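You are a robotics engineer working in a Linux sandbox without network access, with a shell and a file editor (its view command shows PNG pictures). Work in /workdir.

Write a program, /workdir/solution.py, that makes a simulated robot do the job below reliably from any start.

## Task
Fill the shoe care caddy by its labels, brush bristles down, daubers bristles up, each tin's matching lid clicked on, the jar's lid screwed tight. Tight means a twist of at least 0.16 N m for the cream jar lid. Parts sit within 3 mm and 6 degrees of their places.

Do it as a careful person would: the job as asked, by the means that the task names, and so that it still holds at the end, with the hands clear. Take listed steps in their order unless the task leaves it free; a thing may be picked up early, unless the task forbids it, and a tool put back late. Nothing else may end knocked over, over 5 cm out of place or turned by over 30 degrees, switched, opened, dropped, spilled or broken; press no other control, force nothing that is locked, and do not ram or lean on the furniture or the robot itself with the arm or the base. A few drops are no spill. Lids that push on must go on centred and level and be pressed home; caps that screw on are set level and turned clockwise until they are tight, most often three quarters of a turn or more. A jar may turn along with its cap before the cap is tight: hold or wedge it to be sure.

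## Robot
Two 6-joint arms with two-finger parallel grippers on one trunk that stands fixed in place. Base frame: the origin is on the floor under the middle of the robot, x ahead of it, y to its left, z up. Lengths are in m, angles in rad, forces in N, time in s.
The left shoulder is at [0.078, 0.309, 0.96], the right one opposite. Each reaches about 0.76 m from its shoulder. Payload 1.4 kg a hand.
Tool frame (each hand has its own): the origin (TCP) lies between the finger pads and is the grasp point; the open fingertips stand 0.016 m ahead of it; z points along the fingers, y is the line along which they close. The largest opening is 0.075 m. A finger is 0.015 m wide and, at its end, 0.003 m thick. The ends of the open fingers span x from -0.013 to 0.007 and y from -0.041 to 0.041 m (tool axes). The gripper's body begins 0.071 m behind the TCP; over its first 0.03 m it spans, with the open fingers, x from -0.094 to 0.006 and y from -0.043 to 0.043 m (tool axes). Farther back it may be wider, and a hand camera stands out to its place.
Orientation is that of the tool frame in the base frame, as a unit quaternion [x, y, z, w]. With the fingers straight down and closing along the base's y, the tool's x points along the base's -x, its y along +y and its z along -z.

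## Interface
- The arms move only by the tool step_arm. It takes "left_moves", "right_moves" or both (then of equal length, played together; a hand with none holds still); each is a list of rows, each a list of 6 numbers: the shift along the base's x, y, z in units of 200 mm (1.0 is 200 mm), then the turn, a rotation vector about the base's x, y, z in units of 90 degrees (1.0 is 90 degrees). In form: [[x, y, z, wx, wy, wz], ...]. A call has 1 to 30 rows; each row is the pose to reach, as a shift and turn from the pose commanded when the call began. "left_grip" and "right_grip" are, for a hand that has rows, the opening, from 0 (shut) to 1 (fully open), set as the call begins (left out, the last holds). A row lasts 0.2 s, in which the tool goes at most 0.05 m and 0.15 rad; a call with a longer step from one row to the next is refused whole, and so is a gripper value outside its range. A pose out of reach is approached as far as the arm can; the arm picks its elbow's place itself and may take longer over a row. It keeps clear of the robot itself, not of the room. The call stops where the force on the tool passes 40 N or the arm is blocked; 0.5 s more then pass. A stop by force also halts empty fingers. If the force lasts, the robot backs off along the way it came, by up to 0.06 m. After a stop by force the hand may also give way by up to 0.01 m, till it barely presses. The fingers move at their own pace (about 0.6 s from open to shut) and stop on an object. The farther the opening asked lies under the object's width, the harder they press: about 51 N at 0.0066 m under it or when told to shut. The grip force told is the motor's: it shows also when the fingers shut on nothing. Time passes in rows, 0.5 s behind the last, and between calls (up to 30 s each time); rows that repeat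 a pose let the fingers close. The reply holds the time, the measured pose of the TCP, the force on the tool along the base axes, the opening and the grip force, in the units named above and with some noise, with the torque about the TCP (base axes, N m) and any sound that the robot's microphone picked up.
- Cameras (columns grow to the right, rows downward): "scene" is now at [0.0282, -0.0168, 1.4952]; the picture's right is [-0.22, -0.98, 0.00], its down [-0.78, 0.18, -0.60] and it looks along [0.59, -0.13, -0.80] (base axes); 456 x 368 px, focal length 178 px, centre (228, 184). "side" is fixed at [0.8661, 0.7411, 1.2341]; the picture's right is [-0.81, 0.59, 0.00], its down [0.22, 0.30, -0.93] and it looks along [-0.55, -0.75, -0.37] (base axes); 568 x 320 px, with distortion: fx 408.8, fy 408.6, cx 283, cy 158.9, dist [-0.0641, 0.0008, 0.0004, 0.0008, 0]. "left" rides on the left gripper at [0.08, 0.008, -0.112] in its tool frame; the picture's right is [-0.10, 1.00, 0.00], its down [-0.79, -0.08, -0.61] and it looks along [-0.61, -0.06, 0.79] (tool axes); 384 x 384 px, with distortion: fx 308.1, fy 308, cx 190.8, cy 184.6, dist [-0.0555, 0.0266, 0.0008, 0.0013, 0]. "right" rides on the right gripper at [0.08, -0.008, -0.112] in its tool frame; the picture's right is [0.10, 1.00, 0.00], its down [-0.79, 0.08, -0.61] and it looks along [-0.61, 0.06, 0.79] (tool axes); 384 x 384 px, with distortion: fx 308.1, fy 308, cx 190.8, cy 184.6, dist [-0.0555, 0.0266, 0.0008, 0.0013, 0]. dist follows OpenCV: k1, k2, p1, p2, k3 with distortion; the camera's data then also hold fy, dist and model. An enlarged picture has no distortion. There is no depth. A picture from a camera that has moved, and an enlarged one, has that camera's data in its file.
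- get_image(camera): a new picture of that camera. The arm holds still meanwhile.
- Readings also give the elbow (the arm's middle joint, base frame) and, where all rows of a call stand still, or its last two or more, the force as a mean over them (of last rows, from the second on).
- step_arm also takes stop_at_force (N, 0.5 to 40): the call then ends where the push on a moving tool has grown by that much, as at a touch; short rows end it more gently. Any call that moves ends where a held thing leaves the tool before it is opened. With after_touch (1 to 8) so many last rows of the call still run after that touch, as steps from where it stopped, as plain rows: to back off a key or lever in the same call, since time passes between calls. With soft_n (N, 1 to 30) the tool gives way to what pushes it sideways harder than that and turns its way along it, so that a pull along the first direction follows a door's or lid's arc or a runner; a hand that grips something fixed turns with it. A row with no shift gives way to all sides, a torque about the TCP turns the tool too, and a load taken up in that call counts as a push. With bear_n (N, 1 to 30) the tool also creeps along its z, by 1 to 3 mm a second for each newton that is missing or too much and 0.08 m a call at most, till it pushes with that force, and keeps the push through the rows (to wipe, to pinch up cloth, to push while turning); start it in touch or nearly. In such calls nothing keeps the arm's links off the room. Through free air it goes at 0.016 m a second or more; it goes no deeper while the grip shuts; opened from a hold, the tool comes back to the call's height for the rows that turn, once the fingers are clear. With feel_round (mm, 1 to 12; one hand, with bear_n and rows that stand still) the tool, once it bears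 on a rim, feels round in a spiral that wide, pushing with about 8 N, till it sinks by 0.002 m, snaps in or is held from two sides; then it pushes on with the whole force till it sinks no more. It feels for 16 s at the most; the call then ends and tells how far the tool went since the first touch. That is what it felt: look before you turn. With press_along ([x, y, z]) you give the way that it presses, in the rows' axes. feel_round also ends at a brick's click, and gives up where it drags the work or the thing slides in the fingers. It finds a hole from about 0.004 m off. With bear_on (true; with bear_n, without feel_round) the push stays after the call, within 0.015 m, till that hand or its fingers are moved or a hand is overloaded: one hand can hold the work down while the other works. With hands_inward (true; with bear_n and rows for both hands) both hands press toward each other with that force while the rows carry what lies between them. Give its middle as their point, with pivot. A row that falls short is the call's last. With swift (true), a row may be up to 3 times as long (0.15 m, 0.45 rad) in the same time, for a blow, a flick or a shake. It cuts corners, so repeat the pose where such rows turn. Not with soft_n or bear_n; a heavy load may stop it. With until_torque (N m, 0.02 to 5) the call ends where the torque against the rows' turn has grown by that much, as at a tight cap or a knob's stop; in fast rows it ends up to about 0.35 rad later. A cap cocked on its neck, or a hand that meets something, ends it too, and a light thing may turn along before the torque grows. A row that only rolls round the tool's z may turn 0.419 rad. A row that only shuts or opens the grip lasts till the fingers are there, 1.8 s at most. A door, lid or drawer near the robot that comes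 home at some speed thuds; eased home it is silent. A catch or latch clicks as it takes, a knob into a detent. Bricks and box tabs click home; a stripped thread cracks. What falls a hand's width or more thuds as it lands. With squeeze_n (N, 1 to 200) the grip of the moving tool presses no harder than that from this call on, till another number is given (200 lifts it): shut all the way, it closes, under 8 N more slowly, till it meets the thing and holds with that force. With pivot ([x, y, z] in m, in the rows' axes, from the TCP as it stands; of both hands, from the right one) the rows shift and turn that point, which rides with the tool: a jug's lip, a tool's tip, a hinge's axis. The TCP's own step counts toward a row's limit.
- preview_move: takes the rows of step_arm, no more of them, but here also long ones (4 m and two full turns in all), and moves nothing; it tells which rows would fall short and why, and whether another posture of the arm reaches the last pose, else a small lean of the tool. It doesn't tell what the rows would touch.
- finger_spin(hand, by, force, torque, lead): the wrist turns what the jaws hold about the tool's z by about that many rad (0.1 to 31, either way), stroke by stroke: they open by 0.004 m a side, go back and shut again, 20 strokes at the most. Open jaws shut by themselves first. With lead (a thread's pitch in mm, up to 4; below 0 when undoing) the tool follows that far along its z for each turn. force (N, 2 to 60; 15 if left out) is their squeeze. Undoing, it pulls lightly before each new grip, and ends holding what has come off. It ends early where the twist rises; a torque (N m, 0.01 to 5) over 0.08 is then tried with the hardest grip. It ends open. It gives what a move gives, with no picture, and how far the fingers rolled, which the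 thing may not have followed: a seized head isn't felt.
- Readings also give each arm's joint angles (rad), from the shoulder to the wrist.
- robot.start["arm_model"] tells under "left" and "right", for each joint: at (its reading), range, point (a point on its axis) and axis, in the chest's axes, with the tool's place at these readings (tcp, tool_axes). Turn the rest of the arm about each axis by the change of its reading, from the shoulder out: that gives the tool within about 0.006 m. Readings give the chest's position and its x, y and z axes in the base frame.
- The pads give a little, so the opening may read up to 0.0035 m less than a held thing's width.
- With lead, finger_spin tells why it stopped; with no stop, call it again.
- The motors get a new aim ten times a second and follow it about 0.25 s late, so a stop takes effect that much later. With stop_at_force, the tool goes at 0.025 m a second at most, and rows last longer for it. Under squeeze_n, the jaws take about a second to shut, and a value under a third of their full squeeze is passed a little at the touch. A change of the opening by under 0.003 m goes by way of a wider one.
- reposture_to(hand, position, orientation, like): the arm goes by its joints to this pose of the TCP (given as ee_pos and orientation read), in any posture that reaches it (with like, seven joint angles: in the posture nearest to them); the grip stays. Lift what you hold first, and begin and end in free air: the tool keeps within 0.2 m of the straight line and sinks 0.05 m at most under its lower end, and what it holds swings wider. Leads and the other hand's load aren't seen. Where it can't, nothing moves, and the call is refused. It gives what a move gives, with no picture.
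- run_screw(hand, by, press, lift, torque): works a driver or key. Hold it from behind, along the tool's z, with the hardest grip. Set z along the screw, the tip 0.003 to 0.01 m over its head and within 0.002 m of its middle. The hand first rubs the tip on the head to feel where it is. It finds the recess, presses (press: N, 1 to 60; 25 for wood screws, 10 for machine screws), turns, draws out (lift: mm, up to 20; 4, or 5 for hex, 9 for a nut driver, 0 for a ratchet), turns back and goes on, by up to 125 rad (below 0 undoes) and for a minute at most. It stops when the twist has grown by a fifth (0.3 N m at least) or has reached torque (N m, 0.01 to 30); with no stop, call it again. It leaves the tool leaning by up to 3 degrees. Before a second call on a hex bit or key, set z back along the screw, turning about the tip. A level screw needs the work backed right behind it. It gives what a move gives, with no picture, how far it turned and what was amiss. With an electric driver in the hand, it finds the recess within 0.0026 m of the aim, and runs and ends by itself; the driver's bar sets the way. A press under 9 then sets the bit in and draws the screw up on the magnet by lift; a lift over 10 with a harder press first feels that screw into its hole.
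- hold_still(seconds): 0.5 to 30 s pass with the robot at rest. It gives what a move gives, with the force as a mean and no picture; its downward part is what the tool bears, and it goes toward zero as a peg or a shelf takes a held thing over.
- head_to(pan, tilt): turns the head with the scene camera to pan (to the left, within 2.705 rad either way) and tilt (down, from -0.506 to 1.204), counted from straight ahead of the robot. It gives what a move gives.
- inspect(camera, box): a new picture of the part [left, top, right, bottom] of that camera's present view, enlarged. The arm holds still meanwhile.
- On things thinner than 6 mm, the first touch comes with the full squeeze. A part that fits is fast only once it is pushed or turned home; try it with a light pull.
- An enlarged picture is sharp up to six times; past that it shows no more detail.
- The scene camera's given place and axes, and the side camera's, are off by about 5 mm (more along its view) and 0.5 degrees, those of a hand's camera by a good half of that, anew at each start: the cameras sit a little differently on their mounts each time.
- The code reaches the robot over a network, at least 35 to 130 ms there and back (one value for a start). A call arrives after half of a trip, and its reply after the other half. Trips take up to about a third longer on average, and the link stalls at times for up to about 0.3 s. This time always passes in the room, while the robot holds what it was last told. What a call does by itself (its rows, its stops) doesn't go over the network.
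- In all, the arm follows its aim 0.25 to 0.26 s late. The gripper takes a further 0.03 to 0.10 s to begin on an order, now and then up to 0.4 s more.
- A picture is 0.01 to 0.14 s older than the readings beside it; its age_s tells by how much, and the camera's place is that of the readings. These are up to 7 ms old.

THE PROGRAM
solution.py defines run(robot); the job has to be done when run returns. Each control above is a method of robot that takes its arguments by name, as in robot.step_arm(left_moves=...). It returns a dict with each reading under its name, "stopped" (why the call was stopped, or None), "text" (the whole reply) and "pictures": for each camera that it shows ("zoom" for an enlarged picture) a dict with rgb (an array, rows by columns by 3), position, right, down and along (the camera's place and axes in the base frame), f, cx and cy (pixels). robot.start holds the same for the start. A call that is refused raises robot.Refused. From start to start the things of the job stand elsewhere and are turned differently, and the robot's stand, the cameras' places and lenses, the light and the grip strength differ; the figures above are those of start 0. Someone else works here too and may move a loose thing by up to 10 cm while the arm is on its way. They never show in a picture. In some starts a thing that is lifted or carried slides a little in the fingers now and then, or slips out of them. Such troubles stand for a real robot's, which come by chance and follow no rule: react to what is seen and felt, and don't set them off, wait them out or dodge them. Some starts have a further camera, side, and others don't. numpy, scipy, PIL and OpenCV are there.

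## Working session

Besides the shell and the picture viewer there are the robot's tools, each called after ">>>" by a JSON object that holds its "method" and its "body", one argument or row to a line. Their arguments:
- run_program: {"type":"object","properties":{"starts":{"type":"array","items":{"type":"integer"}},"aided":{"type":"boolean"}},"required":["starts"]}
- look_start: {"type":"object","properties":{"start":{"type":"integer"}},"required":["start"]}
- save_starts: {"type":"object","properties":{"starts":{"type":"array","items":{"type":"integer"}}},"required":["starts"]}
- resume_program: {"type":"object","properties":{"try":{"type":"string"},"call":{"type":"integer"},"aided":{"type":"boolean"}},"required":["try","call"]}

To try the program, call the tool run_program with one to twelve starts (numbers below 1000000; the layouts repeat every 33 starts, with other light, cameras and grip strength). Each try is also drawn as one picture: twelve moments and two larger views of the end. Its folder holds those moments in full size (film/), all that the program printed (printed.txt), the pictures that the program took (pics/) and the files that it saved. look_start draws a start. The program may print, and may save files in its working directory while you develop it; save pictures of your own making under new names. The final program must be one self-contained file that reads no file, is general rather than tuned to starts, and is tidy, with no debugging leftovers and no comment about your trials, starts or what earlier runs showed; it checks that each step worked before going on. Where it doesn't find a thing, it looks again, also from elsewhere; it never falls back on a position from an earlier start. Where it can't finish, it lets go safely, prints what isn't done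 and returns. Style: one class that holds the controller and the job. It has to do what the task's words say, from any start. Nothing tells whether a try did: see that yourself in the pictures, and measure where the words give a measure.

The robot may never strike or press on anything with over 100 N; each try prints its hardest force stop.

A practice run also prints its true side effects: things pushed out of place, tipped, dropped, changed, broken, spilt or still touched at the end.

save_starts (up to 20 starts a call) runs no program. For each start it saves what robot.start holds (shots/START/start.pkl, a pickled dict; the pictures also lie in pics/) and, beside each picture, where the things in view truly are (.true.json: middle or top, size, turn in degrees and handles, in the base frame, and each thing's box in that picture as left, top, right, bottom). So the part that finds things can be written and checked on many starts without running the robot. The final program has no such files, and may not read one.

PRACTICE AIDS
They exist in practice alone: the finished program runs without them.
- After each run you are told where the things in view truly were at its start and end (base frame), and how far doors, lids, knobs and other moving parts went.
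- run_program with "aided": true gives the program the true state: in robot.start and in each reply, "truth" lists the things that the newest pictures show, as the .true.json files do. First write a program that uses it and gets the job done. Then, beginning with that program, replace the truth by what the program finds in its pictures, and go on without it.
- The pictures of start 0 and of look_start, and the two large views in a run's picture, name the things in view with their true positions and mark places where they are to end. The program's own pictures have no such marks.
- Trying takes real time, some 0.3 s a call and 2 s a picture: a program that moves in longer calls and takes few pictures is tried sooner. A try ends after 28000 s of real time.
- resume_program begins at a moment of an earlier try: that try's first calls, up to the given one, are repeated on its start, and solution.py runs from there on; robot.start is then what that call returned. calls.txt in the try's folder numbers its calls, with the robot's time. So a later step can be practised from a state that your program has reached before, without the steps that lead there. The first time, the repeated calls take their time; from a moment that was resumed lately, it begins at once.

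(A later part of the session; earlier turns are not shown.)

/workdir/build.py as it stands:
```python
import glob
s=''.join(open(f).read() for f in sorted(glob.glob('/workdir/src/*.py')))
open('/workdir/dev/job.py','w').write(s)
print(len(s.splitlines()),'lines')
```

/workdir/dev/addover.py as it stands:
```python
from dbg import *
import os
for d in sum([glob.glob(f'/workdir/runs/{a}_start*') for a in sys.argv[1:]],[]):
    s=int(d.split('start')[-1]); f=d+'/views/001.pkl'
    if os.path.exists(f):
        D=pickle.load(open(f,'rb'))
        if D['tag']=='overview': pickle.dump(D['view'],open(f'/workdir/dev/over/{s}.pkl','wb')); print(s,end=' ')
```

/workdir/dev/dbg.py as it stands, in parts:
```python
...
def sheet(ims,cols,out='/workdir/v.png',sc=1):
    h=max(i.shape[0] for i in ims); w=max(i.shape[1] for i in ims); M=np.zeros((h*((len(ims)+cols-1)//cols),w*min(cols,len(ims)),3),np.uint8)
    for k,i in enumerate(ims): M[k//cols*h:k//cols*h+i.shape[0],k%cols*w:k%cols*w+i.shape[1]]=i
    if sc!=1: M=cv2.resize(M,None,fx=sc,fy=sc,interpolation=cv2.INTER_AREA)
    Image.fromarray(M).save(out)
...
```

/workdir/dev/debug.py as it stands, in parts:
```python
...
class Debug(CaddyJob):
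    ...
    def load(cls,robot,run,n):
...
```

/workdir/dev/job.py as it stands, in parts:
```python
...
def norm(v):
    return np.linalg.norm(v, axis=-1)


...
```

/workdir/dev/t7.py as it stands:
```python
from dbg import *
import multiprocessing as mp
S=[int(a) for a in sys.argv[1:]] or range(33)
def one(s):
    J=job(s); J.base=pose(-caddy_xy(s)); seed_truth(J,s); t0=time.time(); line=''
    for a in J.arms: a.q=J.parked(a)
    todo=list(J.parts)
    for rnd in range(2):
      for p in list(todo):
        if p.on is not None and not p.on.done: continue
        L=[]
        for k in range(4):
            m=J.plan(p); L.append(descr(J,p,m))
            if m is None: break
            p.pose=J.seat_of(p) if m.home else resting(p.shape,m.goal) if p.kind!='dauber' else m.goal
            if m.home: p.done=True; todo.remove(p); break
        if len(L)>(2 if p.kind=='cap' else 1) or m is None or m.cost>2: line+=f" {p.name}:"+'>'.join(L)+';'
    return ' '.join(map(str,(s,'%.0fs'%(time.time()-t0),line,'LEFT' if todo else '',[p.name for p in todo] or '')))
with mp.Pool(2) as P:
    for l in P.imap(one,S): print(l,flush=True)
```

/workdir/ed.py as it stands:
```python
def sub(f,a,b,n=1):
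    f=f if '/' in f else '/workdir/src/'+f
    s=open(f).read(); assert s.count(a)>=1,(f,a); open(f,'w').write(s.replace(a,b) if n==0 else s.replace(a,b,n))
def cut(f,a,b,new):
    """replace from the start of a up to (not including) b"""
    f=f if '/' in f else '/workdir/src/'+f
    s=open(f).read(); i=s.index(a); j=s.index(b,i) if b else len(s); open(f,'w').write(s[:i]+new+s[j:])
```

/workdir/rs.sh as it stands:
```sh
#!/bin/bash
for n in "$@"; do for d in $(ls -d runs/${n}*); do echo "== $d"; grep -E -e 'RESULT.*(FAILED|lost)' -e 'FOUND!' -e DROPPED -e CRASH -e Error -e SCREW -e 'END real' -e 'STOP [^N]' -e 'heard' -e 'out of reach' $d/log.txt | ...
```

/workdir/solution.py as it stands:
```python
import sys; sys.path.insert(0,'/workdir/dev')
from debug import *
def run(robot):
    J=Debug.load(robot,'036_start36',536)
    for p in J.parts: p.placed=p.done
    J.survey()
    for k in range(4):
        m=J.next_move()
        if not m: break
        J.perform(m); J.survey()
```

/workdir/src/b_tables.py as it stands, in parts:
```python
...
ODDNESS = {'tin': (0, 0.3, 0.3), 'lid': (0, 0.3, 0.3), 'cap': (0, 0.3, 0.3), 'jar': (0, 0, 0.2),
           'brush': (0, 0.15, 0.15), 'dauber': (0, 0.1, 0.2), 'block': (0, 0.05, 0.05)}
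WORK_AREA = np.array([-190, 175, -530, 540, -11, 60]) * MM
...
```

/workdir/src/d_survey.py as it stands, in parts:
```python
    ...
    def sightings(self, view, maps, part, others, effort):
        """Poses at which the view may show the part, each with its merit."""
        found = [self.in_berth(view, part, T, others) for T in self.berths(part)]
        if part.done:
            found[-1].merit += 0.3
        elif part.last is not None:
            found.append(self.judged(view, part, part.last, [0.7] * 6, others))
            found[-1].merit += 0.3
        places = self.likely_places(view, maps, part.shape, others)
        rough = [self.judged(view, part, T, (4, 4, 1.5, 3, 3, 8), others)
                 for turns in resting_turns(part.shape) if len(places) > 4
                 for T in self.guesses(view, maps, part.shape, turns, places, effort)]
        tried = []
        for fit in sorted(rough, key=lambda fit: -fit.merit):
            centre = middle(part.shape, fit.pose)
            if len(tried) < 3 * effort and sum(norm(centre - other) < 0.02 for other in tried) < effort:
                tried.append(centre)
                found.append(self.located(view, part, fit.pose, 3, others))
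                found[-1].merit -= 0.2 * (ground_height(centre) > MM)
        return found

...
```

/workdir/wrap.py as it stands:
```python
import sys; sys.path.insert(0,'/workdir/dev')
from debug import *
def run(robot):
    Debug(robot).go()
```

```bash
cd /workdir && python - <<'E'
from ed import *
sub('b_tables.py',"'dauber': (0, 0.1, 0.2)","'dauber': (0, 0.25, 0.3)")
sub('d_survey.py',"if len(tried) < 3 * effort and sum(norm(centre - other) < 0.02 for other in tried) < effort:","if len(tried) < 4 * effort and sum(norm(centre - other) < 0.02 for other in tried) <= effort:")
E
python build.py; cd dev; time python t5.py 18 36 5 22; time python t7.py 2>&1 | cut -c1-250
```

```text
1817 lines
18 30.4s [0.26 0.31 0.59 0.29]  white dauber e=[ 4.  2. -4.] dt=4 m=1.14;
36 36.7s [0.3  0.31 0.6  0.61]  black tin e=[11.  2. -1.] dt=0 m=0.83;
5 30.7s [0.25 0.27 0.56 0.53] 
22 31.3s [0.32 0.19 0.6  0.37] 
lowest ['0.83 36 black tin', '1.05 36 cream jar', '1.06 18 cream jar', '1.14 18 white dauber', '1.16 36 brown tin', '1.18 22 brown tin', '1.19 5 black dauber', '1.24 5 red tin', '1.24 36 black dauber', '1.24 36 red tin']
false ['1.22 1.79 22 red lid', '1.22 1.76 22 black lid', '1.21 1.73 18 black lid', '1.16 1.66 5 brush', '1.16 1.41 18 black tin', '1.16 1.36 5 black tin', '1.16 1.26 22 black tin', '1.14 0.83 36 black tin', '1.13 1.67 36 brown lid', '1.11 1.14 18 white dauber']
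0 18s   
1 20s  brush:rH2.7@45l10;  
2 29s   
3 16s  brown lid:rr2.5@-45(-100,-310,t0)>rH0.1@0;  
4 17s   
5 14s   
6 18s   
7 28s   
8 20s  suede block:rr2.1@-35(-127,-180,t0)>rH0.4@5;  
9 20s   
10 17s  brown lid:rr2.2@-45(-127,-240,t10)>rH0.1@0;  
11 21s   
12 17s   
13 71s  suede block:lr8.0@130(-115,-48,t90)>rr2.8@-35(-100,-310,t0)>rH1.0@40;  
14 34s  suede block:lH3.7@45; brush:rr4.0@15L10(-127,60,t0)>lH1.3@-10l10; cream jar:lr3.2@85(-127,-60,t12)>rH0.2@10;  
15 17s   
16 17s   
17 17s   
18 71s  suede block:rr8.2@130L12(-100,-293,t90)>rH2.3@45;  
19 16s  suede block:rr4.2@50L24(20,-220,t0)>rH0.4@0;  
20 17s   
21 42s  suede block:lr9.2@130L24(-127,137,t90)>rr2.5@-50(-100,-310,t0)>rH0.4@0; brown lid:rr2.2@-50(-127,-240,t10)>rH0.1@0;  
22 14s   
23 16s   
24 10s  brown lid:rr2.2@-50(-127,-240,t10)>rH0.1@0;  
25 19s   
26 17s   
27 8s  brown lid:rr2.2@-50(-127,-240,t10)>rH0.1@5;  
28 10s  black tin:lr2.5@-50(-127,240,t12)>lH0.1@0; brown lid:rr2.5@-45(-127,-240,t10)>rH0.1@0; jar lid:lr4.4@-55(-127,240,t10)>rH2.1@15;  
29 24s  cream jar:lH2.1@55;  
30 17s  suede block:rr5.4@-60L24(-127,-180,t12)>rH0.4@0; brown lid:rr2.3@-50(-127,-240,t10)>rH0.1@0;  
31 17s   
32 19s   
real	1m9.774s
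user	2m8.757s
sys	0m0.364s

real	6m9.326s
user	11m2.268s
sys	0m55.295s
```

```bash
cd /workdir && cp wrap.py solution.py
```

```text
(no output)
```

>>> {"method": "run_program", "body": {
  "starts": [46,51,54,47,61,52],
  "aided": true
}}

```text
start 46: the program ran to its end; ended at 962 s after 563 calls; force stops 1, the hardest at 40 N; side effects: none; picture: runs/040_start46/film.png
truly, at the start (base frame, m): black wax tin middle [0.39, 0.255, 0.775], turned -90.0 degrees; brown wax tin middle [0.482, 0.437, 0.764], turned 100.0 degrees; red wax tin middle [0.525, 0.232, 0.775], turned -42.0 degrees; shoe cream jar middle [0.55, 0.345, 0.787], turned -90.0 degrees; horsehair brush middle [0.53, -0.315, 0.779], turned 0.0 degrees; suede block middle [0.637, 0.089, 0.763], turned -95.0 degrees; black dauber middle [0.456, 0.213, 0.811], turned 174.0 degrees; white dauber middle [0.405, 0.193, 0.811], turned -92.0 degrees; black wax lid middle [0.545, -0.235, 0.769], turned -90.0 degrees; brown wax lid middle [0.325, -0.199, 0.766], turned 156.0 degrees; red wax lid middle [0.339, -0.349, 0.769], turned 109.0 degrees; cream jar lid middle [0.354, 0.361, 0.769], turned 38.0 degrees; shoe care work board middle [0.465, 0.0, 0.768], turned -90.0 degrees; shoe care caddy middle [0.485, 0.0, 0.782], turned -90.0 degrees; spray trigger middle [0.722, -0.412, 0.948], turned to -0.0 degrees (shut 0.0, open 20.0); shoe cleaner spray bottle middle [0.696, -0.414, 0.872], turned -174.0 degrees
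truly, at the end (base frame, m): black wax tin middle [0.449, 0.111, 0.785], turned 166.0 degrees; brown wax tin middle [0.449, 0.037, 0.785], turned -3.0 degrees; red wax tin middle [0.449, -0.037, 0.785], turned -131.0 degrees; shoe cream jar middle [0.449, -0.112, 0.797], turned -171.0 degrees; horsehair brush middle [0.55, 0.083, 0.789], turned 90.0 degrees; suede block middle [0.637, 0.089, 0.763], turned -95.0 degrees; black dauber middle [0.551, -0.074, 0.821], turned 116.0 degrees; white dauber middle [0.552, -0.124, 0.821], turned -167.0 degrees; black wax lid middle [0.449, 0.111, 0.794], turned -30.0 degrees; brown wax lid middle [0.449, 0.037, 0.794], turned -37.0 degrees; red wax lid middle [0.449, -0.037, 0.794], turned 158.0 degrees; cream jar lid middle [0.449, -0.112, 0.819], turned 52.0 degrees; measuring jug middle [0.15, -0.83, 0.872], turned 110.0 degrees; sponge middle [-0.02, -0.8, 0.816]
truly, parts that move: spray trigger turns from 0 (shut) to 20 (open) degrees: -0 at the start, -0 to -0 on the way, -0 at the end
Not done: suede block.

start 51: the program ran to its end; ended at 823 s after 433 calls; force stops 0; side effects: none; picture: runs/040_start51/film.png
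truly, at the start (base frame, m): black wax tin middle [0.332, 0.166, 0.775], turned 96.0 degrees; brown wax tin middle [0.411, 0.317, 0.775], turned 70.0 degrees; red wax tin middle [0.48, 0.214, 0.775], turned -179.0 degrees; shoe cream jar middle [0.492, 0.42, 0.772], turned -1.0 degrees; horsehair brush middle [0.492, -0.421, 0.779], turned -83.0 degrees; suede block middle [0.586, -0.027, 0.763], turned -67.0 degrees; black dauber middle [0.445, 0.14, 0.811], turned -90.0 degrees; white dauber middle [0.404, 0.147, 0.811], turned 10.0 degrees; black wax lid middle [0.495, -0.285, 0.769], turned -90.0 degrees; brown wax lid middle [0.375, -0.307, 0.769], turned 55.0 degrees; red wax lid middle [0.406, -0.408, 0.769], turned -108.0 degrees; cream jar lid middle [0.309, 0.347, 0.769], turned 167.0 degrees; shoe care work board middle [0.415, -0.05, 0.768], turned -90.0 degrees; shoe care caddy middle [0.435, -0.05, 0.782], turned -90.0 degrees; spray trigger middle [0.673, -0.461, 0.948], turned to -0.0 degrees (shut 0.0, open 20.0); shoe cleaner spray bottle middle [0.646, -0.464, 0.872], turned -174.0 degrees
truly, at the end (base frame, m): black wax tin middle [0.332, 0.166, 0.775], turned 96.0 degrees; brown wax tin middle [0.399, -0.013, 0.785], turned 29.0 degrees; red wax tin middle [0.398, -0.088, 0.785], turned 123.0 degrees; shoe cream jar middle [0.4, -0.161, 0.797], turned 177.0 degrees; horsehair brush middle [0.501, 0.034, 0.789], turned 90.0 degrees; suede block middle [0.586, -0.027, 0.763], turned -67.0 degrees; black dauber middle [0.501, -0.124, 0.821], turned -121.0 degrees; white dauber middle [0.403, 0.104, 0.79], turned 163.0 degrees; black wax lid middle [0.495, -0.285, 0.769], turned -90.0 degrees; brown wax lid middle [0.399, -0.013, 0.794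], turned 131.0 degrees; red wax lid middle [0.398, -0.088, 0.794], turned -34.0 degrees; cream jar lid middle [0.4, -0.161, 0.819], turned 167.0 degrees; measuring jug middle [0.1, -0.88, 0.872], turned 110.0 degrees; sponge middle [-0.07, -0.85, 0.816]
truly, parts that move: spray trigger turns from 0 (shut) to 20 (open) degrees: -0 at the start, -0 to -0 on the way, -0 at the end
Not done: suede block, black tin, black lid, white dauber.

start 54: the program ran to its end; ended at 959 s after 588 calls; force stops 0; side effects: none; picture: runs/040_start54/film.png
truly, at the start (base frame, m): black wax tin middle [0.236, 0.129, 0.775], turned -48.0 degrees; brown wax tin middle [0.361, 0.19, 0.775], turned 73.0 degrees; red wax tin middle [0.44, 0.155, 0.775], turned -90.0 degrees; shoe cream jar middle [0.45, 0.245, 0.787], turned -90.0 degrees; horsehair brush middle [0.365, -0.377, 0.779], turned -85.0 degrees; suede block middle [0.536, -0.1, 0.763], turned -122.0 degrees; black dauber middle [0.419, 0.091, 0.811], turned -75.0 degrees; white dauber middle [0.33, 0.09, 0.811], turned -90.0 degrees; black wax lid middle [0.445, -0.335, 0.769], turned -90.0 degrees; brown wax lid middle [0.228, -0.335, 0.768], turned 43.0 degrees; red wax lid middle [0.313, -0.524, 0.765], turned -69.0 degrees; cream jar lid middle [0.229, 0.329, 0.764], turned -47.0 degrees; shoe care caddy middle [0.385, -0.1, 0.782], turned -90.0 degrees; shoe care work board middle [0.365, -0.1, 0.768], turned -90.0 degrees; loose side post middle [0.661, -0.055, 0.926], turned -112.0 degrees; lower side post middle [0.641, -0.15, 0.832], turned -88.0 degrees
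truly, at the end (base frame, m): black wax tin middle [0.35, 0.011, 0.785], turned 163.0 degrees; brown wax tin middle [0.349, -0.063, 0.785], turned 43.0 degrees; red wax tin middle [0.349, -0.137, 0.785], turned -40.0 degrees; shoe cream jar middle [0.35, -0.21, 0.797], turned -179.0 degrees; horsehair brush middle [0.449, -0.017, 0.789], turned 89.0 degrees; suede block middle [0.536, -0.1, 0.763], turned -122.0 degrees; black dauber middle [0.451, -0.174, 0.821], turned -107.0 degrees; white dauber middle [0.451, -0.224, 0.821], turned -75.0 degrees; black wax lid middle [0.35, 0.011, 0.794], turned -1.0 degrees; brown wax lid middle [0.349, -0.063, 0.794], turned 86.0 degrees; red wax lid middle [0.349, -0.137, 0.794], turned 49.0 degrees; cream jar lid middle [0.35, -0.21, 0.819], turned 60.0 degrees; measuring jug middle [0.05, -0.93, 0.872], turned 110.0 degrees
Not done: suede block.

start 47: the program ran to its end; ended at 1900 s after 1239 calls; force stops 0; side effects: none; picture: runs/040_start47/film.png
truly, at the start (base frame, m): black wax tin middle [0.465, 0.265, 0.775], turned 3.0 degrees; brown wax tin middle [0.555, 0.333, 0.775], turned -16.0 degrees; red wax tin middle [0.59, 0.255, 0.775], turned -90.0 degrees; shoe cream jar middle [0.581, 0.466, 0.773], turned -8.0 degrees; horsehair brush middle [0.613, -0.375, 0.779], turned 79.0 degrees; suede block middle [0.368, -0.207, 0.773], turned -48.0 degrees; black dauber middle [0.535, 0.226, 0.811], turned 5.0 degrees; white dauber middle [0.48, 0.19, 0.811], turned -90.0 degrees; black wax lid middle [0.595, -0.235, 0.769], turned -90.0 degrees; brown wax lid middle [0.378, -0.285, 0.767], turned -142.0 degrees; red wax lid middle [0.508, -0.415, 0.767], turned 149.0 degrees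; cream jar lid middle [0.396, 0.391, 0.769], turned 78.0 degrees; shoe care work board middle [0.515, 0.0, 0.768], turned -90.0 degrees; shoe care caddy middle [0.535, 0.0, 0.782], turned -90.0 degrees
truly, at the end (base frame, m): black wax tin middle [0.5, 0.111, 0.785], turned -176.0 degrees; brown wax tin middle [0.499, 0.037, 0.785], turned -44.0 degrees; red wax tin middle [0.5, -0.037, 0.785], turned 15.0 degrees; shoe cream jar middle [0.499, -0.112, 0.797], turned -173.0 degrees; horsehair brush middle [0.613, -0.375, 0.779], turned 79.0 degrees; suede block middle [0.6, -0.021, 0.788], turned -90.0 degrees; black dauber middle [0.606, 0.264, 0.772], turned 75.0 degrees; white dauber middle [0.602, -0.124, 0.821], turned -119.0 degrees; black wax lid middle [0.5, 0.111, 0.794], turned -47.0 degrees; brown wax lid middle [0.499, 0.037, 0.794], turned -116.0 degrees; red wax lid middle [0.5, -0.037, 0.794], turned -94.0 degrees; cream jar lid middle [0.499, -0.112, 0.819], turned 3.0 degrees; measuring jug middle [0.2, -0.83, 0.872], turned 110.0 degrees; sponge middle [0.03, -0.8, 0.816]
truly, parts that move: spray trigger turns from 0 (shut) to 20 (open) degrees: -0 at the start, -0 to -0 on the way, -0 at the end
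Not done: brush, black dauber.

start 61: the program ran to its end; ended at 1854 s after 990 calls; force stops 0; side effects: none; picture: runs/040_start61/film.png
truly, at the start (base frame, m): black wax tin middle [0.216, 0.187, 0.77], turned -126.0 degrees; brown wax tin middle [0.323, 0.386, 0.764], turned 101.0 degrees; red wax tin middle [0.44, 0.205, 0.775], turned -90.0 degrees; shoe cream jar middle [0.436, 0.268, 0.787], turned 93.0 degrees; horsehair brush middle [0.432, -0.394, 0.779], turned 4.0 degrees; suede block middle [0.246, -0.374, 0.778], turned 40.0 degrees; black dauber middle [0.395, 0.14, 0.811], turned -90.0 degrees; white dauber middle [0.292, 0.131, 0.811], turned -83.0 degrees; black wax lid middle [0.454, -0.292, 0.769], turned 167.0 degrees; brown wax lid middle [0.221, -0.209, 0.765], turned 167.0 degrees; red wax lid middle [0.317, -0.363, 0.769], turned 165.0 degrees; cream jar lid middle [0.228, 0.275, 0.768], turned -5.0 degrees; shoe care caddy middle [0.385, -0.05, 0.782], turned -90.0 degrees; shoe care work board middle [0.365, -0.05, 0.768], turned -90.0 degrees; lower side post middle [0.634, 0.142, 0.832], turned -88.0 degrees; spare rack shelf middle [0.64, 0.312, 0.758], turned -94.0 degrees
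truly, at the end (base frame, m): black wax tin middle [0.211, 0.196, 0.769], turned -119.0 degrees; brown wax tin middle [0.349, -0.014, 0.785], turned 71.0 degrees; red wax tin middle [0.35, -0.087, 0.785], turned 180.0 degrees; shoe cream jar middle [0.35, -0.161, 0.797], turned -107.0 degrees; horsehair brush middle [0.449, 0.033, 0.789], turned 90.0 degrees; suede block middle [0.45, -0.071, 0.788], turned -90.0 degrees; black dauber middle [0.452, -0.124, 0.821], turned -133.0 degrees; white dauber middle [0.451, -0.174, 0.821], turned -129.0 degrees; black wax lid middle [0.454, -0.293, 0.769], turned 167.0 degrees; brown wax lid middle [0.349, -0.014, 0.794], turned -146.0 degrees; red wax lid middle [0.35, -0.087, 0.794], turned -119.0 degrees; cream jar lid middle [0.258, -0.237, 0.769], turned -82.0 degrees; measuring jug middle [0.05, -0.88, 0.872], turned 110.0 degrees
truly, parts that move: spray trigger turns from 0 (shut) to 20 (open) degrees: -0 at the start, -0 to -0 on the way, -0 at the end
Not done: black tin, black lid, jar lid.

start 52: the program did not end by itself; ended at 101 s after 32 calls; force stops 0; side effects: none; picture: runs/040_start52/film.png
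truly, at the start (base frame, m): black wax tin middle [0.311, 0.206, 0.775], turned -78.0 degrees; brown wax tin middle [0.331, 0.375, 0.77], turned -3.0 degrees; red wax tin middle [0.434, 0.234, 0.775], turned 1.0 degrees; shoe cream jar middle [0.451, 0.332, 0.787], turned -89.0 degrees; horsehair brush middle [0.407, -0.452, 0.779], turned 72.0 degrees; suede block middle [0.518, -0.145, 0.772], turned -43.0 degrees; black dauber middle [0.395, 0.14, 0.811], turned -90.0 degrees; white dauber middle [0.33, 0.14, 0.811], turned -90.0 degrees; black wax lid middle [0.46, -0.327, 0.769], turned 95.0 degrees; brown wax lid middle [0.241, -0.322, 0.769], turned 87.0 degrees; red wax lid middle [0.287, -0.441, 0.769], turned 13.0 degrees; cream jar lid middle [0.25, 0.36, 0.767], turned -74.0 degrees; spray trigger middle [0.622, -0.462, 0.948], turned to -0.0 degrees (shut 0.0, open 20.0); shoe cleaner spray bottle middle [0.596, -0.464, 0.872], turned -174.0 degrees; shoe care work board middle [0.365, -0.05, 0.768], turned -90.0 degrees; shoe care caddy middle [0.385, -0.05, 0.782], turned -90.0 degrees
truly, at the end (base frame, m): black wax tin middle [0.311, 0.206, 0.775], turned -78.0 degrees; brown wax tin middle [0.331, 0.375, 0.77], turned -3.0 degrees; red wax tin middle [0.434, 0.234, 0.775], turned 1.0 degrees; shoe cream jar middle [0.451, 0.332, 0.787], turned -89.0 degrees; horsehair brush middle [0.407, -0.452, 0.779], turned 72.0 degrees; suede block middle [0.518, -0.145, 0.772], turned -43.0 degrees; black dauber middle [0.395, 0.14, 0.811], turned -90.0 degrees; white dauber middle [0.33, 0.14, 0.811], turned -90.0 degrees; black wax lid middle [0.46, -0.327, 0.769], turned 95.0 degrees; brown wax lid middle [0.241, -0.322, 0.769], turned 87.0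 degrees; red wax lid middle [0.287, -0.441, 0.769], turned 13.0 degrees; cream jar lid middle [0.25, 0.36, 0.767], turned -74.0 degrees; measuring jug middle [0.05, -0.88, 0.872], turned 110.0 degrees
truly, parts that move: spray trigger turns from 0 (shut) to 20 (open) degrees: -0 at the start, -0 to -0 on the way, -0 at the end
```

```bash
cd /workdir; tail -3 runs/040_start52/log.txt | cut -c1-200; cat runs/040_start52/printed.txt | tail; dmesg 2>/dev/null | tail -3; ./rs.sh 040_start46 040_start51 040_start54 | cut -c1-170; for s in 46 51 54; do grep -h "suede" runs/040_start$s/log.txt | cut -c1-150 | awk '!s[$3$4$5$6]++' | head -6; done
```

```text
  27   91.2  located suede block merit 1.32 sup 0.78 n 38 [-12.2 8.3 23.0 | 56.8 66.2 -19.6] (116.2 -87.8 17.7 t102.1)
  27   91.2 RESULT suede block rr3.8@55L12(20,-220,t0) moved calls 3 (116.2 -87.8 17.7 t102.1) true [133. -95.  11.] t19 y-43.0 est-true [-4.3 -3.7  3.2]
  29  100.9  follow right True dq [-0.  -0.1 -0.1 -0.1 -0.2 -0. ]
== runs/040_start46
 265  497.3   CALL step_arm {'left_grip': 0.0} STOP stopped in row 1 (left hand): the force on the tool passed its limit at 40 N (the readings are from after the stop); t
 450  790.6   CALL step_arm {} STOP stopped in row 5 (right hand): the arm was blocked; the commanded pose is now the measured one {'stops so far': '2, the hardest at 40 
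 452  793.0   CALL step_arm {} STOP stopped in row 6 (right hand): the arm was blocked; the commanded pose is now the measured one {'stops so far': '3, the hardest at 40 
 454  795.4   CALL step_arm {} STOP stopped in row 6 (right hand): the arm was blocked; the commanded pose is now the measured one {'stops so far': '4, the hardest at 40 
 456  797.8   CALL step_arm {} STOP stopped in row 6 (right hand): the arm was blocked; the commanded pose is now the measured one {'stops so far': '5, the hardest at 40 
 458  800.4   CALL step_arm {} STOP stopped in row 7 (right hand): the arm was blocked; the commanded pose is now the measured one {'stops so far': '6, the hardest at 40 
 460  802.8   CALL step_arm {} STOP stopped in row 6 (right hand): the arm was blocked; the commanded pose is now the measured one {'stops so far': '7, the hardest at 40 
 463  806.8   CALL step_arm {} STOP stopped in row 3 (right hand): the arm was blocked; the commanded pose is now the measured one {'stops so far': '8, the hardest at 40 
 480  832.3 SCREW True drag 0.09 rel 355.0
 563  962.0 END real 1094 s cpu 153 undone ['suede block']
== runs/040_start51
   8    9.7  FOUND! v1 white dauber m 1.08 (-72.1 184.3 6.5 t85.4) true [-31. 197.  50.] t0 y10.0 est-true [  5.4   2.1 -39.6]
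  34  135.8  FOUND! v10 white dauber m 1.39 (-72.0 184.5 6.1 t84.9) true [-31. 197.  50.] t0 y10.0 est-true [  5.5   2.3 -39.5]
  89  224.8  FOUND! v19 white dauber m 1.39 (-71.9 184.5 5.8 t84.5) true [-31. 197.  50.] t0 y10.0 est-true [  5.6   2.3 -39.5]
 105  255.6 RESULT black tin lH0.1@0 FAILED calls 16 (-103.2 215.6 -0.1 t0.1) true [-103.  216.   14.] t0 y96.0 est-true [-0.2 -0.4 -0.7]
 110  263.7  FOUND! v21 white dauber m 1.28 (-6.2 204.6 6.9 t86.0) true [-33. 154.  29.] t90 y163.0 est-true [ 11.1   4.3 -18.7]
 381  743.5 SCREW True drag 0.12 rel 359.0
 433  822.9 END real 983 s cpu 166 undone ['suede block', 'black tin', 'black lid', 'white dauber']
== runs/040_start54
 331  563.0   CALL step_arm {} STOP stopped in row 9 (left hand): the held thing left the tool; the commanded pose is now the measured one {'stopped in row 9 (left hand)'
 333  564.9  DROPPED cream jar (63.2 312.4 107.4 t137.9)
 333  564.9 RESULT cream jar lH0.7@45 FAILED calls 13  
 495  817.4 SCREW True drag 0.1 rel 360.0
 588  959.2 END real 1049 s cpu 89 undone ['suede block']
   8    9.4  found v1 suede block m 1.64 (136.4 90.3 1.7 t89.7) true [152.  89.   2.] t90 y-95.0 est-true [ 1.4  0.  -0.2]
  29   93.4 PLAN suede block lr10.4@130(-115,-48,t90) 70.4s
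  29   93.4 CHECKPOINT 29 MOVE suede block lr10.4@130(-115,-48,t90)
  35  141.3  located suede block merit 1.20 sup 0.62 n 55 [9.6 -18.3 3.7 | 2.8 4.1 88.3] (146.0 71.9 5.4 t90.9)
  35  141.3 RESULT suede block lr10.4@130(-115,-48,t90) moved calls 6 (146.0 71.9 5.4 t90.9) true [152.  89.   2.] t90 y-95.0 est-true [-4.3 -0.2  3.2
  41  151.7 PLAN suede block NONE 0.1s
   8    9.7  found v1 suede block m 1.61 (135.5 16.0 1.8 t89.8) true [151.  23.   2.] t90 y-67.0 est-true [ 0.1 -0.3 -0.2]
  26   89.5 PLAN suede block rr9.6@130L12(-100,-293,t90) 74.2s
  26   89.5 CHECKPOINT 26 MOVE suede block rr9.6@130L12(-100,-293,t90)
  29  124.9  located suede block merit 1.27 sup 0.71 n 49 [18.6 -9.4 1.7 | -0.2 0.0 91.5] (154.0 6.5 3.5 t90.1)
  29  124.9 RESULT suede block rr9.6@130L12(-100,-293,t90) moved calls 3 (154.0 6.5 3.5 t90.1) true [151.  23.   2.] t90 y-67.0 est-true [-4.1 -1.   1
  34  135.8 PLAN suede block NONE 0.1s
   8    9.6  found v1 suede block m 1.70 (160.8 14.8 1.3 t88.4) true [151.   0.   2.] t90 y-122.0 est-true [ 0.8  0.3 -0.2]
  24   85.2 PLAN suede block NONE 0.1s
 588  959.2 END real 1049 s cpu 89 undone ['suede block']
```

```bash
cd /workdir && for s in 47 61; do echo == $s; grep -E -e RESULT -e 'FOUND!' -e DROPPED -e CRASH -e SCREW -e 'END real' -e 'STOP [^N]' -e 'out of reach' -e 'PLAN.*NONE' runs/040_start$s/log.txt | sed -E 's/^ *([0-9]+) +[0-9.]+ +/\1 /; s/ est-true.*//' | awk '!/NONE/ || !s[$3$4]++' | cut -c1-135; done
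```

```text
== 47
54 RESULT suede block rH3.4@35 DONE calls 25 (63.9 -21.0 10.2 t0.0) true [ 64. -21.  27.] t0 y-90.0
60 CALL step_arm {'right_grip': np.float64(0.7587011461567829)} STOP stopped in row 9 (right hand): the arm was blocked (forearm on som
61 RESULT brush rr3.9@10L7(-127,60,t0) FAILED calls 2 (78.4 -375.0 0.0 t1.2) true [  78. -375.   18.] t0 y79.0
90 RESULT black tin lH0.2@0 DONE calls 25 (-36.5 111.0 10.3 t0.0) true [-35. 111.  24.] t0 y-176.0
125 RESULT black lid rH0.6@35 DONE calls 29 (-36.5 111.0 25.5 t0.0) true [-35. 111.  33.] t0 y-47.0
164 RESULT brown tin lH0.2@15 DONE calls 34 (-36.5 37.0 10.3 t0.0) true [-36.  36.  24.] t0 y-44.0
196 RESULT brown lid rH0.4@20 DONE calls 26 (-36.5 37.0 25.5 t0.0) true [-36.  37.  33.] t0 y-116.0
203 RESULT red tin lH1.0@-25 lost calls 2  
211 RESULT red tin lH1.0@-25 lost calls 2  
219 RESULT red tin lH1.0@-25 lost calls 2  
255 RESULT red tin lH1.0@-25 FAILED calls 32  
262 CALL step_arm {'right_grip': np.float64(0.7587011461567831)} STOP stopped in row 9 (right hand): the arm was blocked (forearm on so
263 RESULT brush rr4.0@-5L7(-60,-230,t0) FAILED calls 2 (78.4 -375.0 0.0 t1.2) true [  78. -375.   18.] t0 y79.0
268 CALL step_arm {'right_grip': np.float64(0.9680851063829787)} STOP stopped in row 7 (right hand): the arm was blocked (forearm on so
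269 RESULT red lid rH0.3@15 FAILED calls 2 (-26.2 -413.2 -1.6 t21.1) true [ -27. -416.    6.] t21 y149.0
315 RESULT red lid rH0.5@30 DONE calls 42 (-36.5 -37.0 25.5 t0.0) true [-35. -37.  33.] t0 y-94.0
351 RESULT cream jar lr3.5@90(-127,-120,t12) moved calls 31 (-127.9 -119.3 0.3 t0.4) true [-129. -120.   26.] t0 y-67.0
390 RESULT cream jar rH0.2@5 DONE calls 33 (-36.5 -111.0 10.3 t0.0) true [ -37. -111.   36.] t0 y-81.0
413 RESULT jar lid lr1.5@0(-127,60,t0) moved calls 18 (-126.9 60.5 -0.1 t0.5) true [-127.   61.    8.] t0 y19.0
470 CALL step_arm {} STOP stopped in row 3 (right hand): the arm was blocked; the commanded pose is now the measured one {'hardest pres
472 CALL step_arm {} STOP stopped in row 6 (right hand): the arm was blocked; the commanded pose is now the measured one {'hardest pres
474 CALL step_arm {} STOP stopped in row 7 (right hand): the arm was blocked; the commanded pose is now the measured one {'hardest pres
476 CALL step_arm {} STOP stopped in row 6 (right hand): the arm was blocked; the commanded pose is now the measured one {'hardest pres
478 CALL step_arm {} STOP stopped in row 6 (right hand): the arm was blocked; the commanded pose is now the measured one {'hardest pres
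480 CALL step_arm {} STOP stopped in row 6 (right hand): the arm was blocked; the commanded pose is now the measured one {'hardest pres
495 CALL step_arm {} STOP stopped in row 1 (right hand): the arm was blocked; the commanded pose is now the measured one {'hardest pres
497 CALL step_arm {} STOP stopped in row 6 (right hand): the arm was blocked; the commanded pose is now the measured one {'hardest pres
499 CALL step_arm {} STOP stopped in row 6 (right hand): the arm was blocked; the commanded pose is now the measured one {'hardest pres
501 CALL step_arm {} STOP stopped in row 7 (right hand): the arm was blocked; the commanded pose is now the measured one {'hardest pres
503 CALL step_arm {} STOP stopped in row 6 (right hand): the arm was blocked; the commanded pose is now the measured one {'hardest pres
505 CALL step_arm {} STOP stopped in row 6 (right hand): the arm was blocked; the commanded pose is now the measured one {'hardest pres
507 CALL step_arm {} STOP stopped in row 6 (right hand): the arm was blocked; the commanded pose is now the measured one {'hardest pres
518 SCREW True drag 0.07 rel 360.0
522 RESULT jar lid rH0.4@15 DONE calls 103 (-36.5 -111.0 49.8 t0.0) true [ -36. -112.   58.] t0 y3.0
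1105 RESULT black dauber lH0.5@50 FAILED calls 578  
1109 PLAN black dauber NONE 0.2s
1185 RESULT white dauber rH0.4@45 DONE calls 76 (65.5 -123.8 10.0 t0.0) true [  67. -124.   60.] t0 y-119.0
1192 CALL step_arm {'right_grip': np.float64(0.7587011461567829)} STOP stopped in row 8 (right hand): the arm was blocked (forearm on s
1193 RESULT brush rr4.1@25L7(-127,120,t0) FAILED calls 2 (78.4 -375.0 0.0 t1.2) true [  78. -375.   18.] t0 y79.0
1198 CALL step_arm {'right_grip': np.float64(0.776108020345556)} STOP stopped in row 9 (right hand): the arm was blocked (forearm on so
1199 RESULT brush rr4.4@-20L10(-127,-180,t0) FAILED calls 2 (78.4 -375.0 0.0 t1.2) true [  78. -375.   18.] t0 y79.0
1204 CALL step_arm {'right_grip': np.float64(0.7761080203455561)} STOP stopped in row 8 (right hand): the arm was blocked (forearm on s
1205 RESULT brush rr4.5@40L10(-127,180,t0) FAILED calls 2 (78.4 -375.0 0.0 t1.2) true [  78. -375.   18.] t0 y79.0
1210 CALL step_arm {'right_grip': np.float64(0.7587011461567829)} STOP stopped in row 9 (right hand): the arm was blocked (forearm on s
1211 RESULT brush rr4.7@10L7(-127,60,t0) FAILED calls 2 (78.4 -375.0 0.0 t1.2) true [  78. -375.   18.] t0 y79.0
1216 CALL step_arm {'right_grip': np.float64(0.7587011461567831)} STOP stopped in row 9 (right hand): the arm was blocked (forearm on s
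1217 RESULT brush rr4.8@-5L7(-60,-230,t0) FAILED calls 2 (78.4 -375.0 0.0 t1.2) true [  78. -375.   18.] t0 y79.0
1222 CALL step_arm {'right_grip': np.float64(0.7587011461567829)} STOP stopped in row 7 (right hand): the arm was blocked (forearm on s
1223 RESULT brush rr4.8@25L7(-127,120,t0) FAILED calls 2 (78.4 -375.0 0.0 t1.2) true [  78. -375.   18.] t0 y79.0
1228 CALL step_arm {'right_grip': np.float64(0.776108020345556)} STOP stopped in row 9 (right hand): the arm was blocked (forearm on so
1229 RESULT brush rr5.1@-20L10(-127,-180,t0) FAILED calls 2 (78.4 -375.0 0.0 t1.2) true [  78. -375.   18.] t0 y79.0
1234 CALL step_arm {'right_grip': np.float64(0.7761080203455561)} STOP stopped in row 8 (right hand): the arm was blocked (forearm on s
1235 RESULT brush rr5.2@40L10(-127,180,t0) FAILED calls 2 (78.4 -375.0 0.0 t1.2) true [  78. -375.   18.] t0 y79.0
1239 END real 1972 s cpu 277 undone ['brush', 'black dauber']
== 61
8 FOUND! v1 brown tin none (0.76) 
52 RESULT suede block rH0.7@-15 DONE calls 28 (63.9 -21.0 10.2 t0.0) true [ 64. -21.  27.] t0 y-90.0
80 RESULT brush rH0.3@15 DONE calls 22 (63.8 82.4 10.2 t0.0) true [64. 83. 28.] t0 y90.0
88 RESULT brown tin lH0.1@0 lost calls 2  
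108 RESULT brown tin lH0.1@0 FAILED calls 15 (-55.5 439.1 -11.0 t0.2) true [-62. 436.   3.] t0 y101.0
127 RESULT brown tin lH0.2@15 FAILED calls 15 (-59.9 438.0 -10.7 t1.0) true [-63. 436.   3.] t0 y101.0
161 RESULT red tin lH0.3@10 DONE calls 30 (-36.5 -37.0 10.3 t0.0) true [-36. -37.  24.] t0 y180.0
187 RESULT red lid rH0.1@0 DONE calls 21 (-36.5 -37.0 25.5 t0.0) true [-36. -37.  33.] t0 y-119.0
221 RESULT cream jar lH0.5@35 DONE calls 29 (-36.5 -111.0 10.3 t0.0) true [ -36. -111.   36.] t0 y-11.0
263 RESULT black dauber rH0.2@30 DONE calls 37 (65.5 -73.8 10.0 t0.0) true [ 66. -74.  60.] t0 y-134.0
308 RESULT white dauber rH0.4@-20 FAILED calls 39 (65.4 -127.6 9.6 t2.0) true [  66. -124.   60.] t0 y-129.0
328 RESULT black tin lr2.1@-50(-127,240,t12) FAILED calls 16 (-168.5 238.1 -1.9 t14.4) true [-170.  237.    9.] t17 y-126.0
348 RESULT black tin lr2.8@-50(-127,240,t12) FAILED calls 15 (-169.4 238.3 -1.6 t14.4) true [-170.  237.    9.] t17 y-126.0
369 RESULT black tin lr3.5@-50(-127,240,t12) FAILED calls 16 (-169.5 238.1 -2.0 t14.4) true [-170.  237.    9.] t17 y-126.0
376 RESULT brown tin lH0.3@-15 lost calls 2  
383 RESULT brown tin lH0.3@-15 lost calls 2  
427 RESULT brown tin lH0.3@-15 FAILED calls 39  
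461 RESULT brown lid rr2.7@-45(-100,-310,t0) moved calls 28 (-99.7 -310.1 -0.1 t0.6) true [ -99. -310.    8.] t0 y123.0
531 RESULT brown lid rH0.1@0 DONE calls 66 (-36.5 37.0 25.5 t0.0) true [-37.  36.  33.] t0 y-146.0
543 CALL step_arm {} STOP None {'right hand out of reach, approached as far as the arm can': "row 1 (row 1: the arm would meet the robo
545 RESULT black tin rH4.1@55 FAILED calls 8 (-167.5 236.5 -4.7 t16.9) true [-170.  237.    9.] t16 y-126.0
566 RESULT black tin rr3.4@-50(-100,-310,t0) FAILED calls 16 (-167.4 236.9 -2.4 t15.3) true [-170.  237.    9.] t16 y-126.0
589 RESULT black tin rr4.0@-50(-100,-310,t0) FAILED calls 17 (-166.7 236.7 -2.1 t15.3) true [-171.  237.    9.] t16 y-125.0
610 RESULT black tin lr4.1@-50(-127,240,t12) FAILED calls 15 (-168.9 237.4 -2.5 t14.0) true [-171.  237.    9.] t16 y-125.0
646 RESULT jar lid lr4.5@-50L8(-127,-180,t18) moved calls 31 (-123.1 -181.6 0.8 t0.7) true [-123. -182.    8.] t0 y74.0
663 RESULT jar lid rH0.3@10 FAILED calls 11 (-122.5 -181.9 -0.2 t0.4) true [-125. -176.   23.] t90 y122.0
683 RESULT jar lid rr3.3@65(-60,-230,t18) FAILED calls 15 (-132.3 -179.5 23.2 t91.5) true [-125. -176.   23.] t90 y122.0
704 RESULT jar lid rr4.0@65(-60,-230,t18) FAILED calls 16 (-132.1 -179.5 23.2 t91.3) true [-125. -176.   23.] t90 y122.0
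715 CALL step_arm {} STOP None {'right hand out of reach, approached as far as the arm can': "row 3 (row 3: the arm would meet the robo
765 RESULT black tin rH4.5@55 FAILED calls 56 (-171.1 246.4 -4.5 t14.9) true [-173.  246.    9.] t15 y-118.0
786 RESULT black tin lr4.4@-50(-100,320,t0) FAILED calls 16 (-171.7 247.5 -2.2 t13.4) true [-173.  246.    9.] t15 y-118.0
806 RESULT jar lid rr4.7@65(-60,-230,t18) FAILED calls 15 (-132.2 -179.3 23.1 t90.8) true [-125. -176.   23.] t90 y122.0
827 RESULT black tin lr5.2@-50(-100,320,t0) FAILED calls 16 (-171.5 247.2 -1.9 t13.1) true [-173.  246.    8.] t15 y-119.0
847 RESULT jar lid rr5.4@65(-60,-230,t18) FAILED calls 15 (-132.2 -179.6 23.1 t90.9) true [-125. -176.   23.] t90 y122.0
869 RESULT jar lid lr5.6@65(-127,60,t18) FAILED calls 17 (-133.0 -178.4 23.3 t91.6) true [-128. -172.   23.] t90 y122.0
890 RESULT jar lid rr6.1@65(-60,-230,t18) FAILED calls 15 (-134.9 -175.4 23.2 t91.1) true [-128. -172.   23.] t90 y122.0
899 RESULT jar lid lr6.1@-50(-127,-180,t18) lost calls 4  
937 RESULT jar lid lr6.1@-50(-127,-180,t18) moved calls 32 (-128.1 -185.5 0.6 t1.0) true [-127. -187.    8.] t0 y-82.0
985 RESULT cream jar rH0.6@45 DONE calls 42 (-36.5 -111.0 10.3 t0.0) true [ -35. -111.   36.] t0 y-107.0
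990 END real 1794 s cpu 296 undone ['black tin', 'black lid', 'jar lid']
```

```bash
cd /workdir && grep -h 'STOP [^N]' runs/040_start47/log.txt | sed -n '1p;4p' | cut -c1-600; grep -h 'STOP [^N]' runs/040_start46/log.txt | sed -n '1p' | cut -c1-700; grep -h 'out of reach' runs/040_start61/log.txt | cut -c1-500 | head -1; ls runs/040_start47/film; awk '$1>=59 && $1<=61' runs/040_start47/log.txt | cut -c1-150
```

```text
  60  171.5   CALL step_arm {'right_grip': np.float64(0.7587011461567829)} STOP stopped in row 9 (right hand): the arm was blocked (forearm on something outside); the commanded pose is now the measured one {'the right forearm leant on something, up to 67 N': '', 'hardest press of base, trunk or arm so far': '66 N', 'stops so far': 1, 'stopped in row 9 (right hand)': 'the arm was blocked (forearm on something outside); the commanded pose is now the measured one'}
 470  940.5   CALL step_arm {} STOP stopped in row 3 (right hand): the arm was blocked; the commanded pose is now the measured one {'hardest press of base, trunk or arm so far': '66 N', 'stops so far': 4, 'stopped in row 3 (right hand)': 'the arm was blocked; the commanded pose is now the measured one'}
 265  497.3   CALL step_arm {'left_grip': 0.0} STOP stopped in row 1 (left hand): the force on the tool passed its limit at 40 N (the readings are from after the stop); the commanded pose is now the measured one {'stops so far': '1, the hardest at 40 N', 'stopped in row 1 (left hand)': 'the force on the tool passed its limit at 40 N (the readings are from after the stop); the commanded pose is now the measured one'}
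 543  973.5   CALL step_arm {} STOP None {'right hand out of reach, approached as far as the arm can': "row 1 (row 1: the arm would meet the robot's body; short by 0.02 m and 0.035 rad)"}
00_0s.png
01_70s.png
02_127s.png
03_213s.png
04_309s.png
05_444s.png
06_642s.png
07_888s.png
08_1151s.png
09_1416s.png
10_1655s.png
11_1900s.png
  59  161.8  found v14 cream jar m 1.28 (42.4 440.3 12.0 t90.7) true [ 46. 466.  12.] t90 y-8.0 est-true [ 0.4 -0.  -0.3]
  59  161.8 PLAN brush rr3.9@10L7(-127,60,t0) 1.8s
  59  161.8 CHECKPOINT 59 MOVE brush rr3.9@10L7(-127,60,t0)
  60  171.5   CALL step_arm {'right_grip': np.float64(0.7587011461567829)} STOP stopped in row 9 (right hand): the arm was blocked (forearm on somethi
  61  172.4   CALL reposture_to {'hand': 'right', 'position': [0.24988794253323537, -0.5338934982164607, 1.0001976106133117], 'orientation': [0.665611
  61  172.4  follow right False dq [-44.2 -45.   39.4  20.6  -4.6 -62.1]
  61  172.4 RESULT brush rr3.9@10L7(-127,60,t0) FAILED calls 2 (78.4 -375.0 0.0 t1.2) true [  78. -375.   18.] t0 y79.0 est-true [ 0.  -0.   0.5]
```

View /workdir/runs/040_start47/film.png

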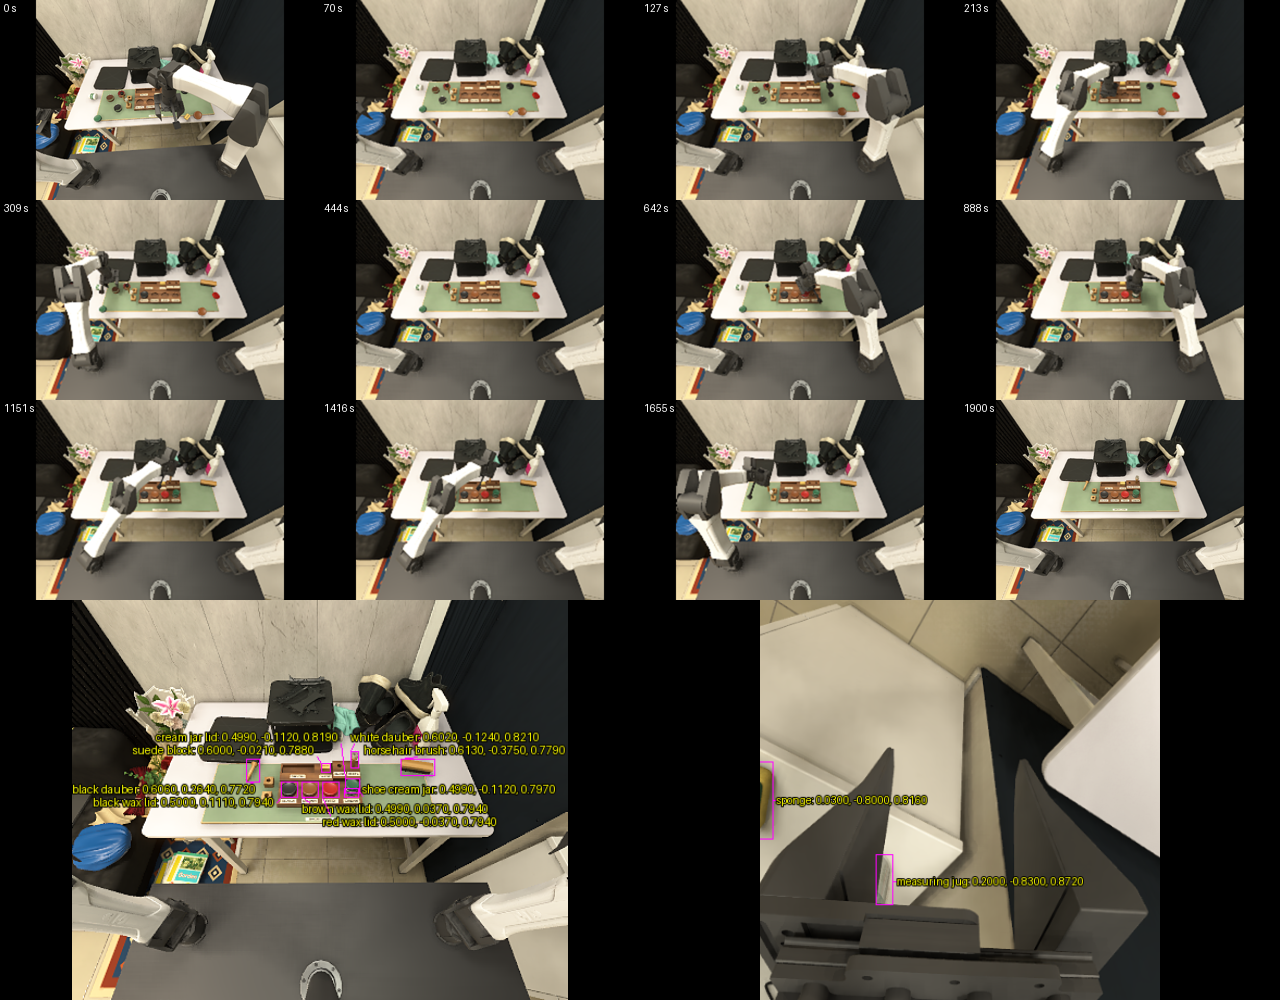

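```bash
cd /workdir && ls shots/14/pics shots/0/pics; cat dev/t18.py; python - <<'E'
import sys; sys.path.insert(0,'/workdir/dev')
from dbg import *
ims=[]
for s in (14,0):
    st=pickle.load(open(f'/workdir/shots/{s}/start.pkl','rb'))
    for k,p in st['pictures'].items():
        if k in('scene','right','side'): ims.append(cv2.resize(p['rgb'],None,fx=1.3,fy=1.3)); print(s,k,np.round(p['position'],3))
sheet(ims,3)
E
```

```text
shots/0/pics:
000_left.json
000_left.png
000_left.true.json
000_right.json
000_right.png
000_right.true.json
000_scene.json
000_scene.png
000_scene.true.json
000_side.json
000_side.png
000_side.true.json

shots/14/pics:
000_left.json
000_left.png
000_left.true.json
000_right.json
000_right.png
000_right.true.json
000_scene.json
000_scene.png
000_scene.true.json
000_side.json
000_side.png
000_side.true.json
from dbg import *
J=job(0)
def boxes(v,im,sc,B,col):
    for b in B:
        c=np.array([[x,y,z] for x in b[:2] for y in b[2:4] for z in b[4:]])
        for i in range(8):
            for k in (1,2,4):
                if not i&k:
                    P=np.linspace(c[i],c[i|k],40); P=P[(P-v.camera[:3,3])@v.camera[:3,2]>.02]; dots(im,J.project(v,P),sc,col,.8)
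ims=[]
B=np.array(eval(sys.argv[1]))*MM
for s,cam,crop,sc in ((3,'side',(0,20,260,220),3),(3,'scene',(230,60,430,230),3.5)):
    p=pickle.load(open(f'/workdir/shots/{s}/start.pkl','rb'))['pictures'][cam]
    v=J.view_of(p,pose(-caddy_xy(s))@campose(p)); v.image=255*(v.image/255)**.6; im=draw(v,[],sc); boxes(v,im,sc,B,(255,255,0))
    x0,y0,x1,y1=(np.array(crop)*sc).astype(int); ims.append(im[y0:y1,x0:x1])
for f in ('runs/036_start40/views/076.pkl','runs/036_start42/views/156.pkl'):
    v=pickle.load(open(f,'rb'))['view']; v.image=255*(v.image/255)**.6; im=draw(v,[],1.6); boxes(v,im,1.6,B,(255,255,0)); ims.append(im)
sheet(ims,2)
14 scene [ 0.02 -0.    1.49]
14 right [ 0.18 -0.07  1.1 ]
14 side [0.75 0.88 1.31]
0 scene [ 0.03 -0.02  1.5 ]
0 right [ 0.16 -0.5   1.09]
0 side [0.87 0.74 1.23]
```

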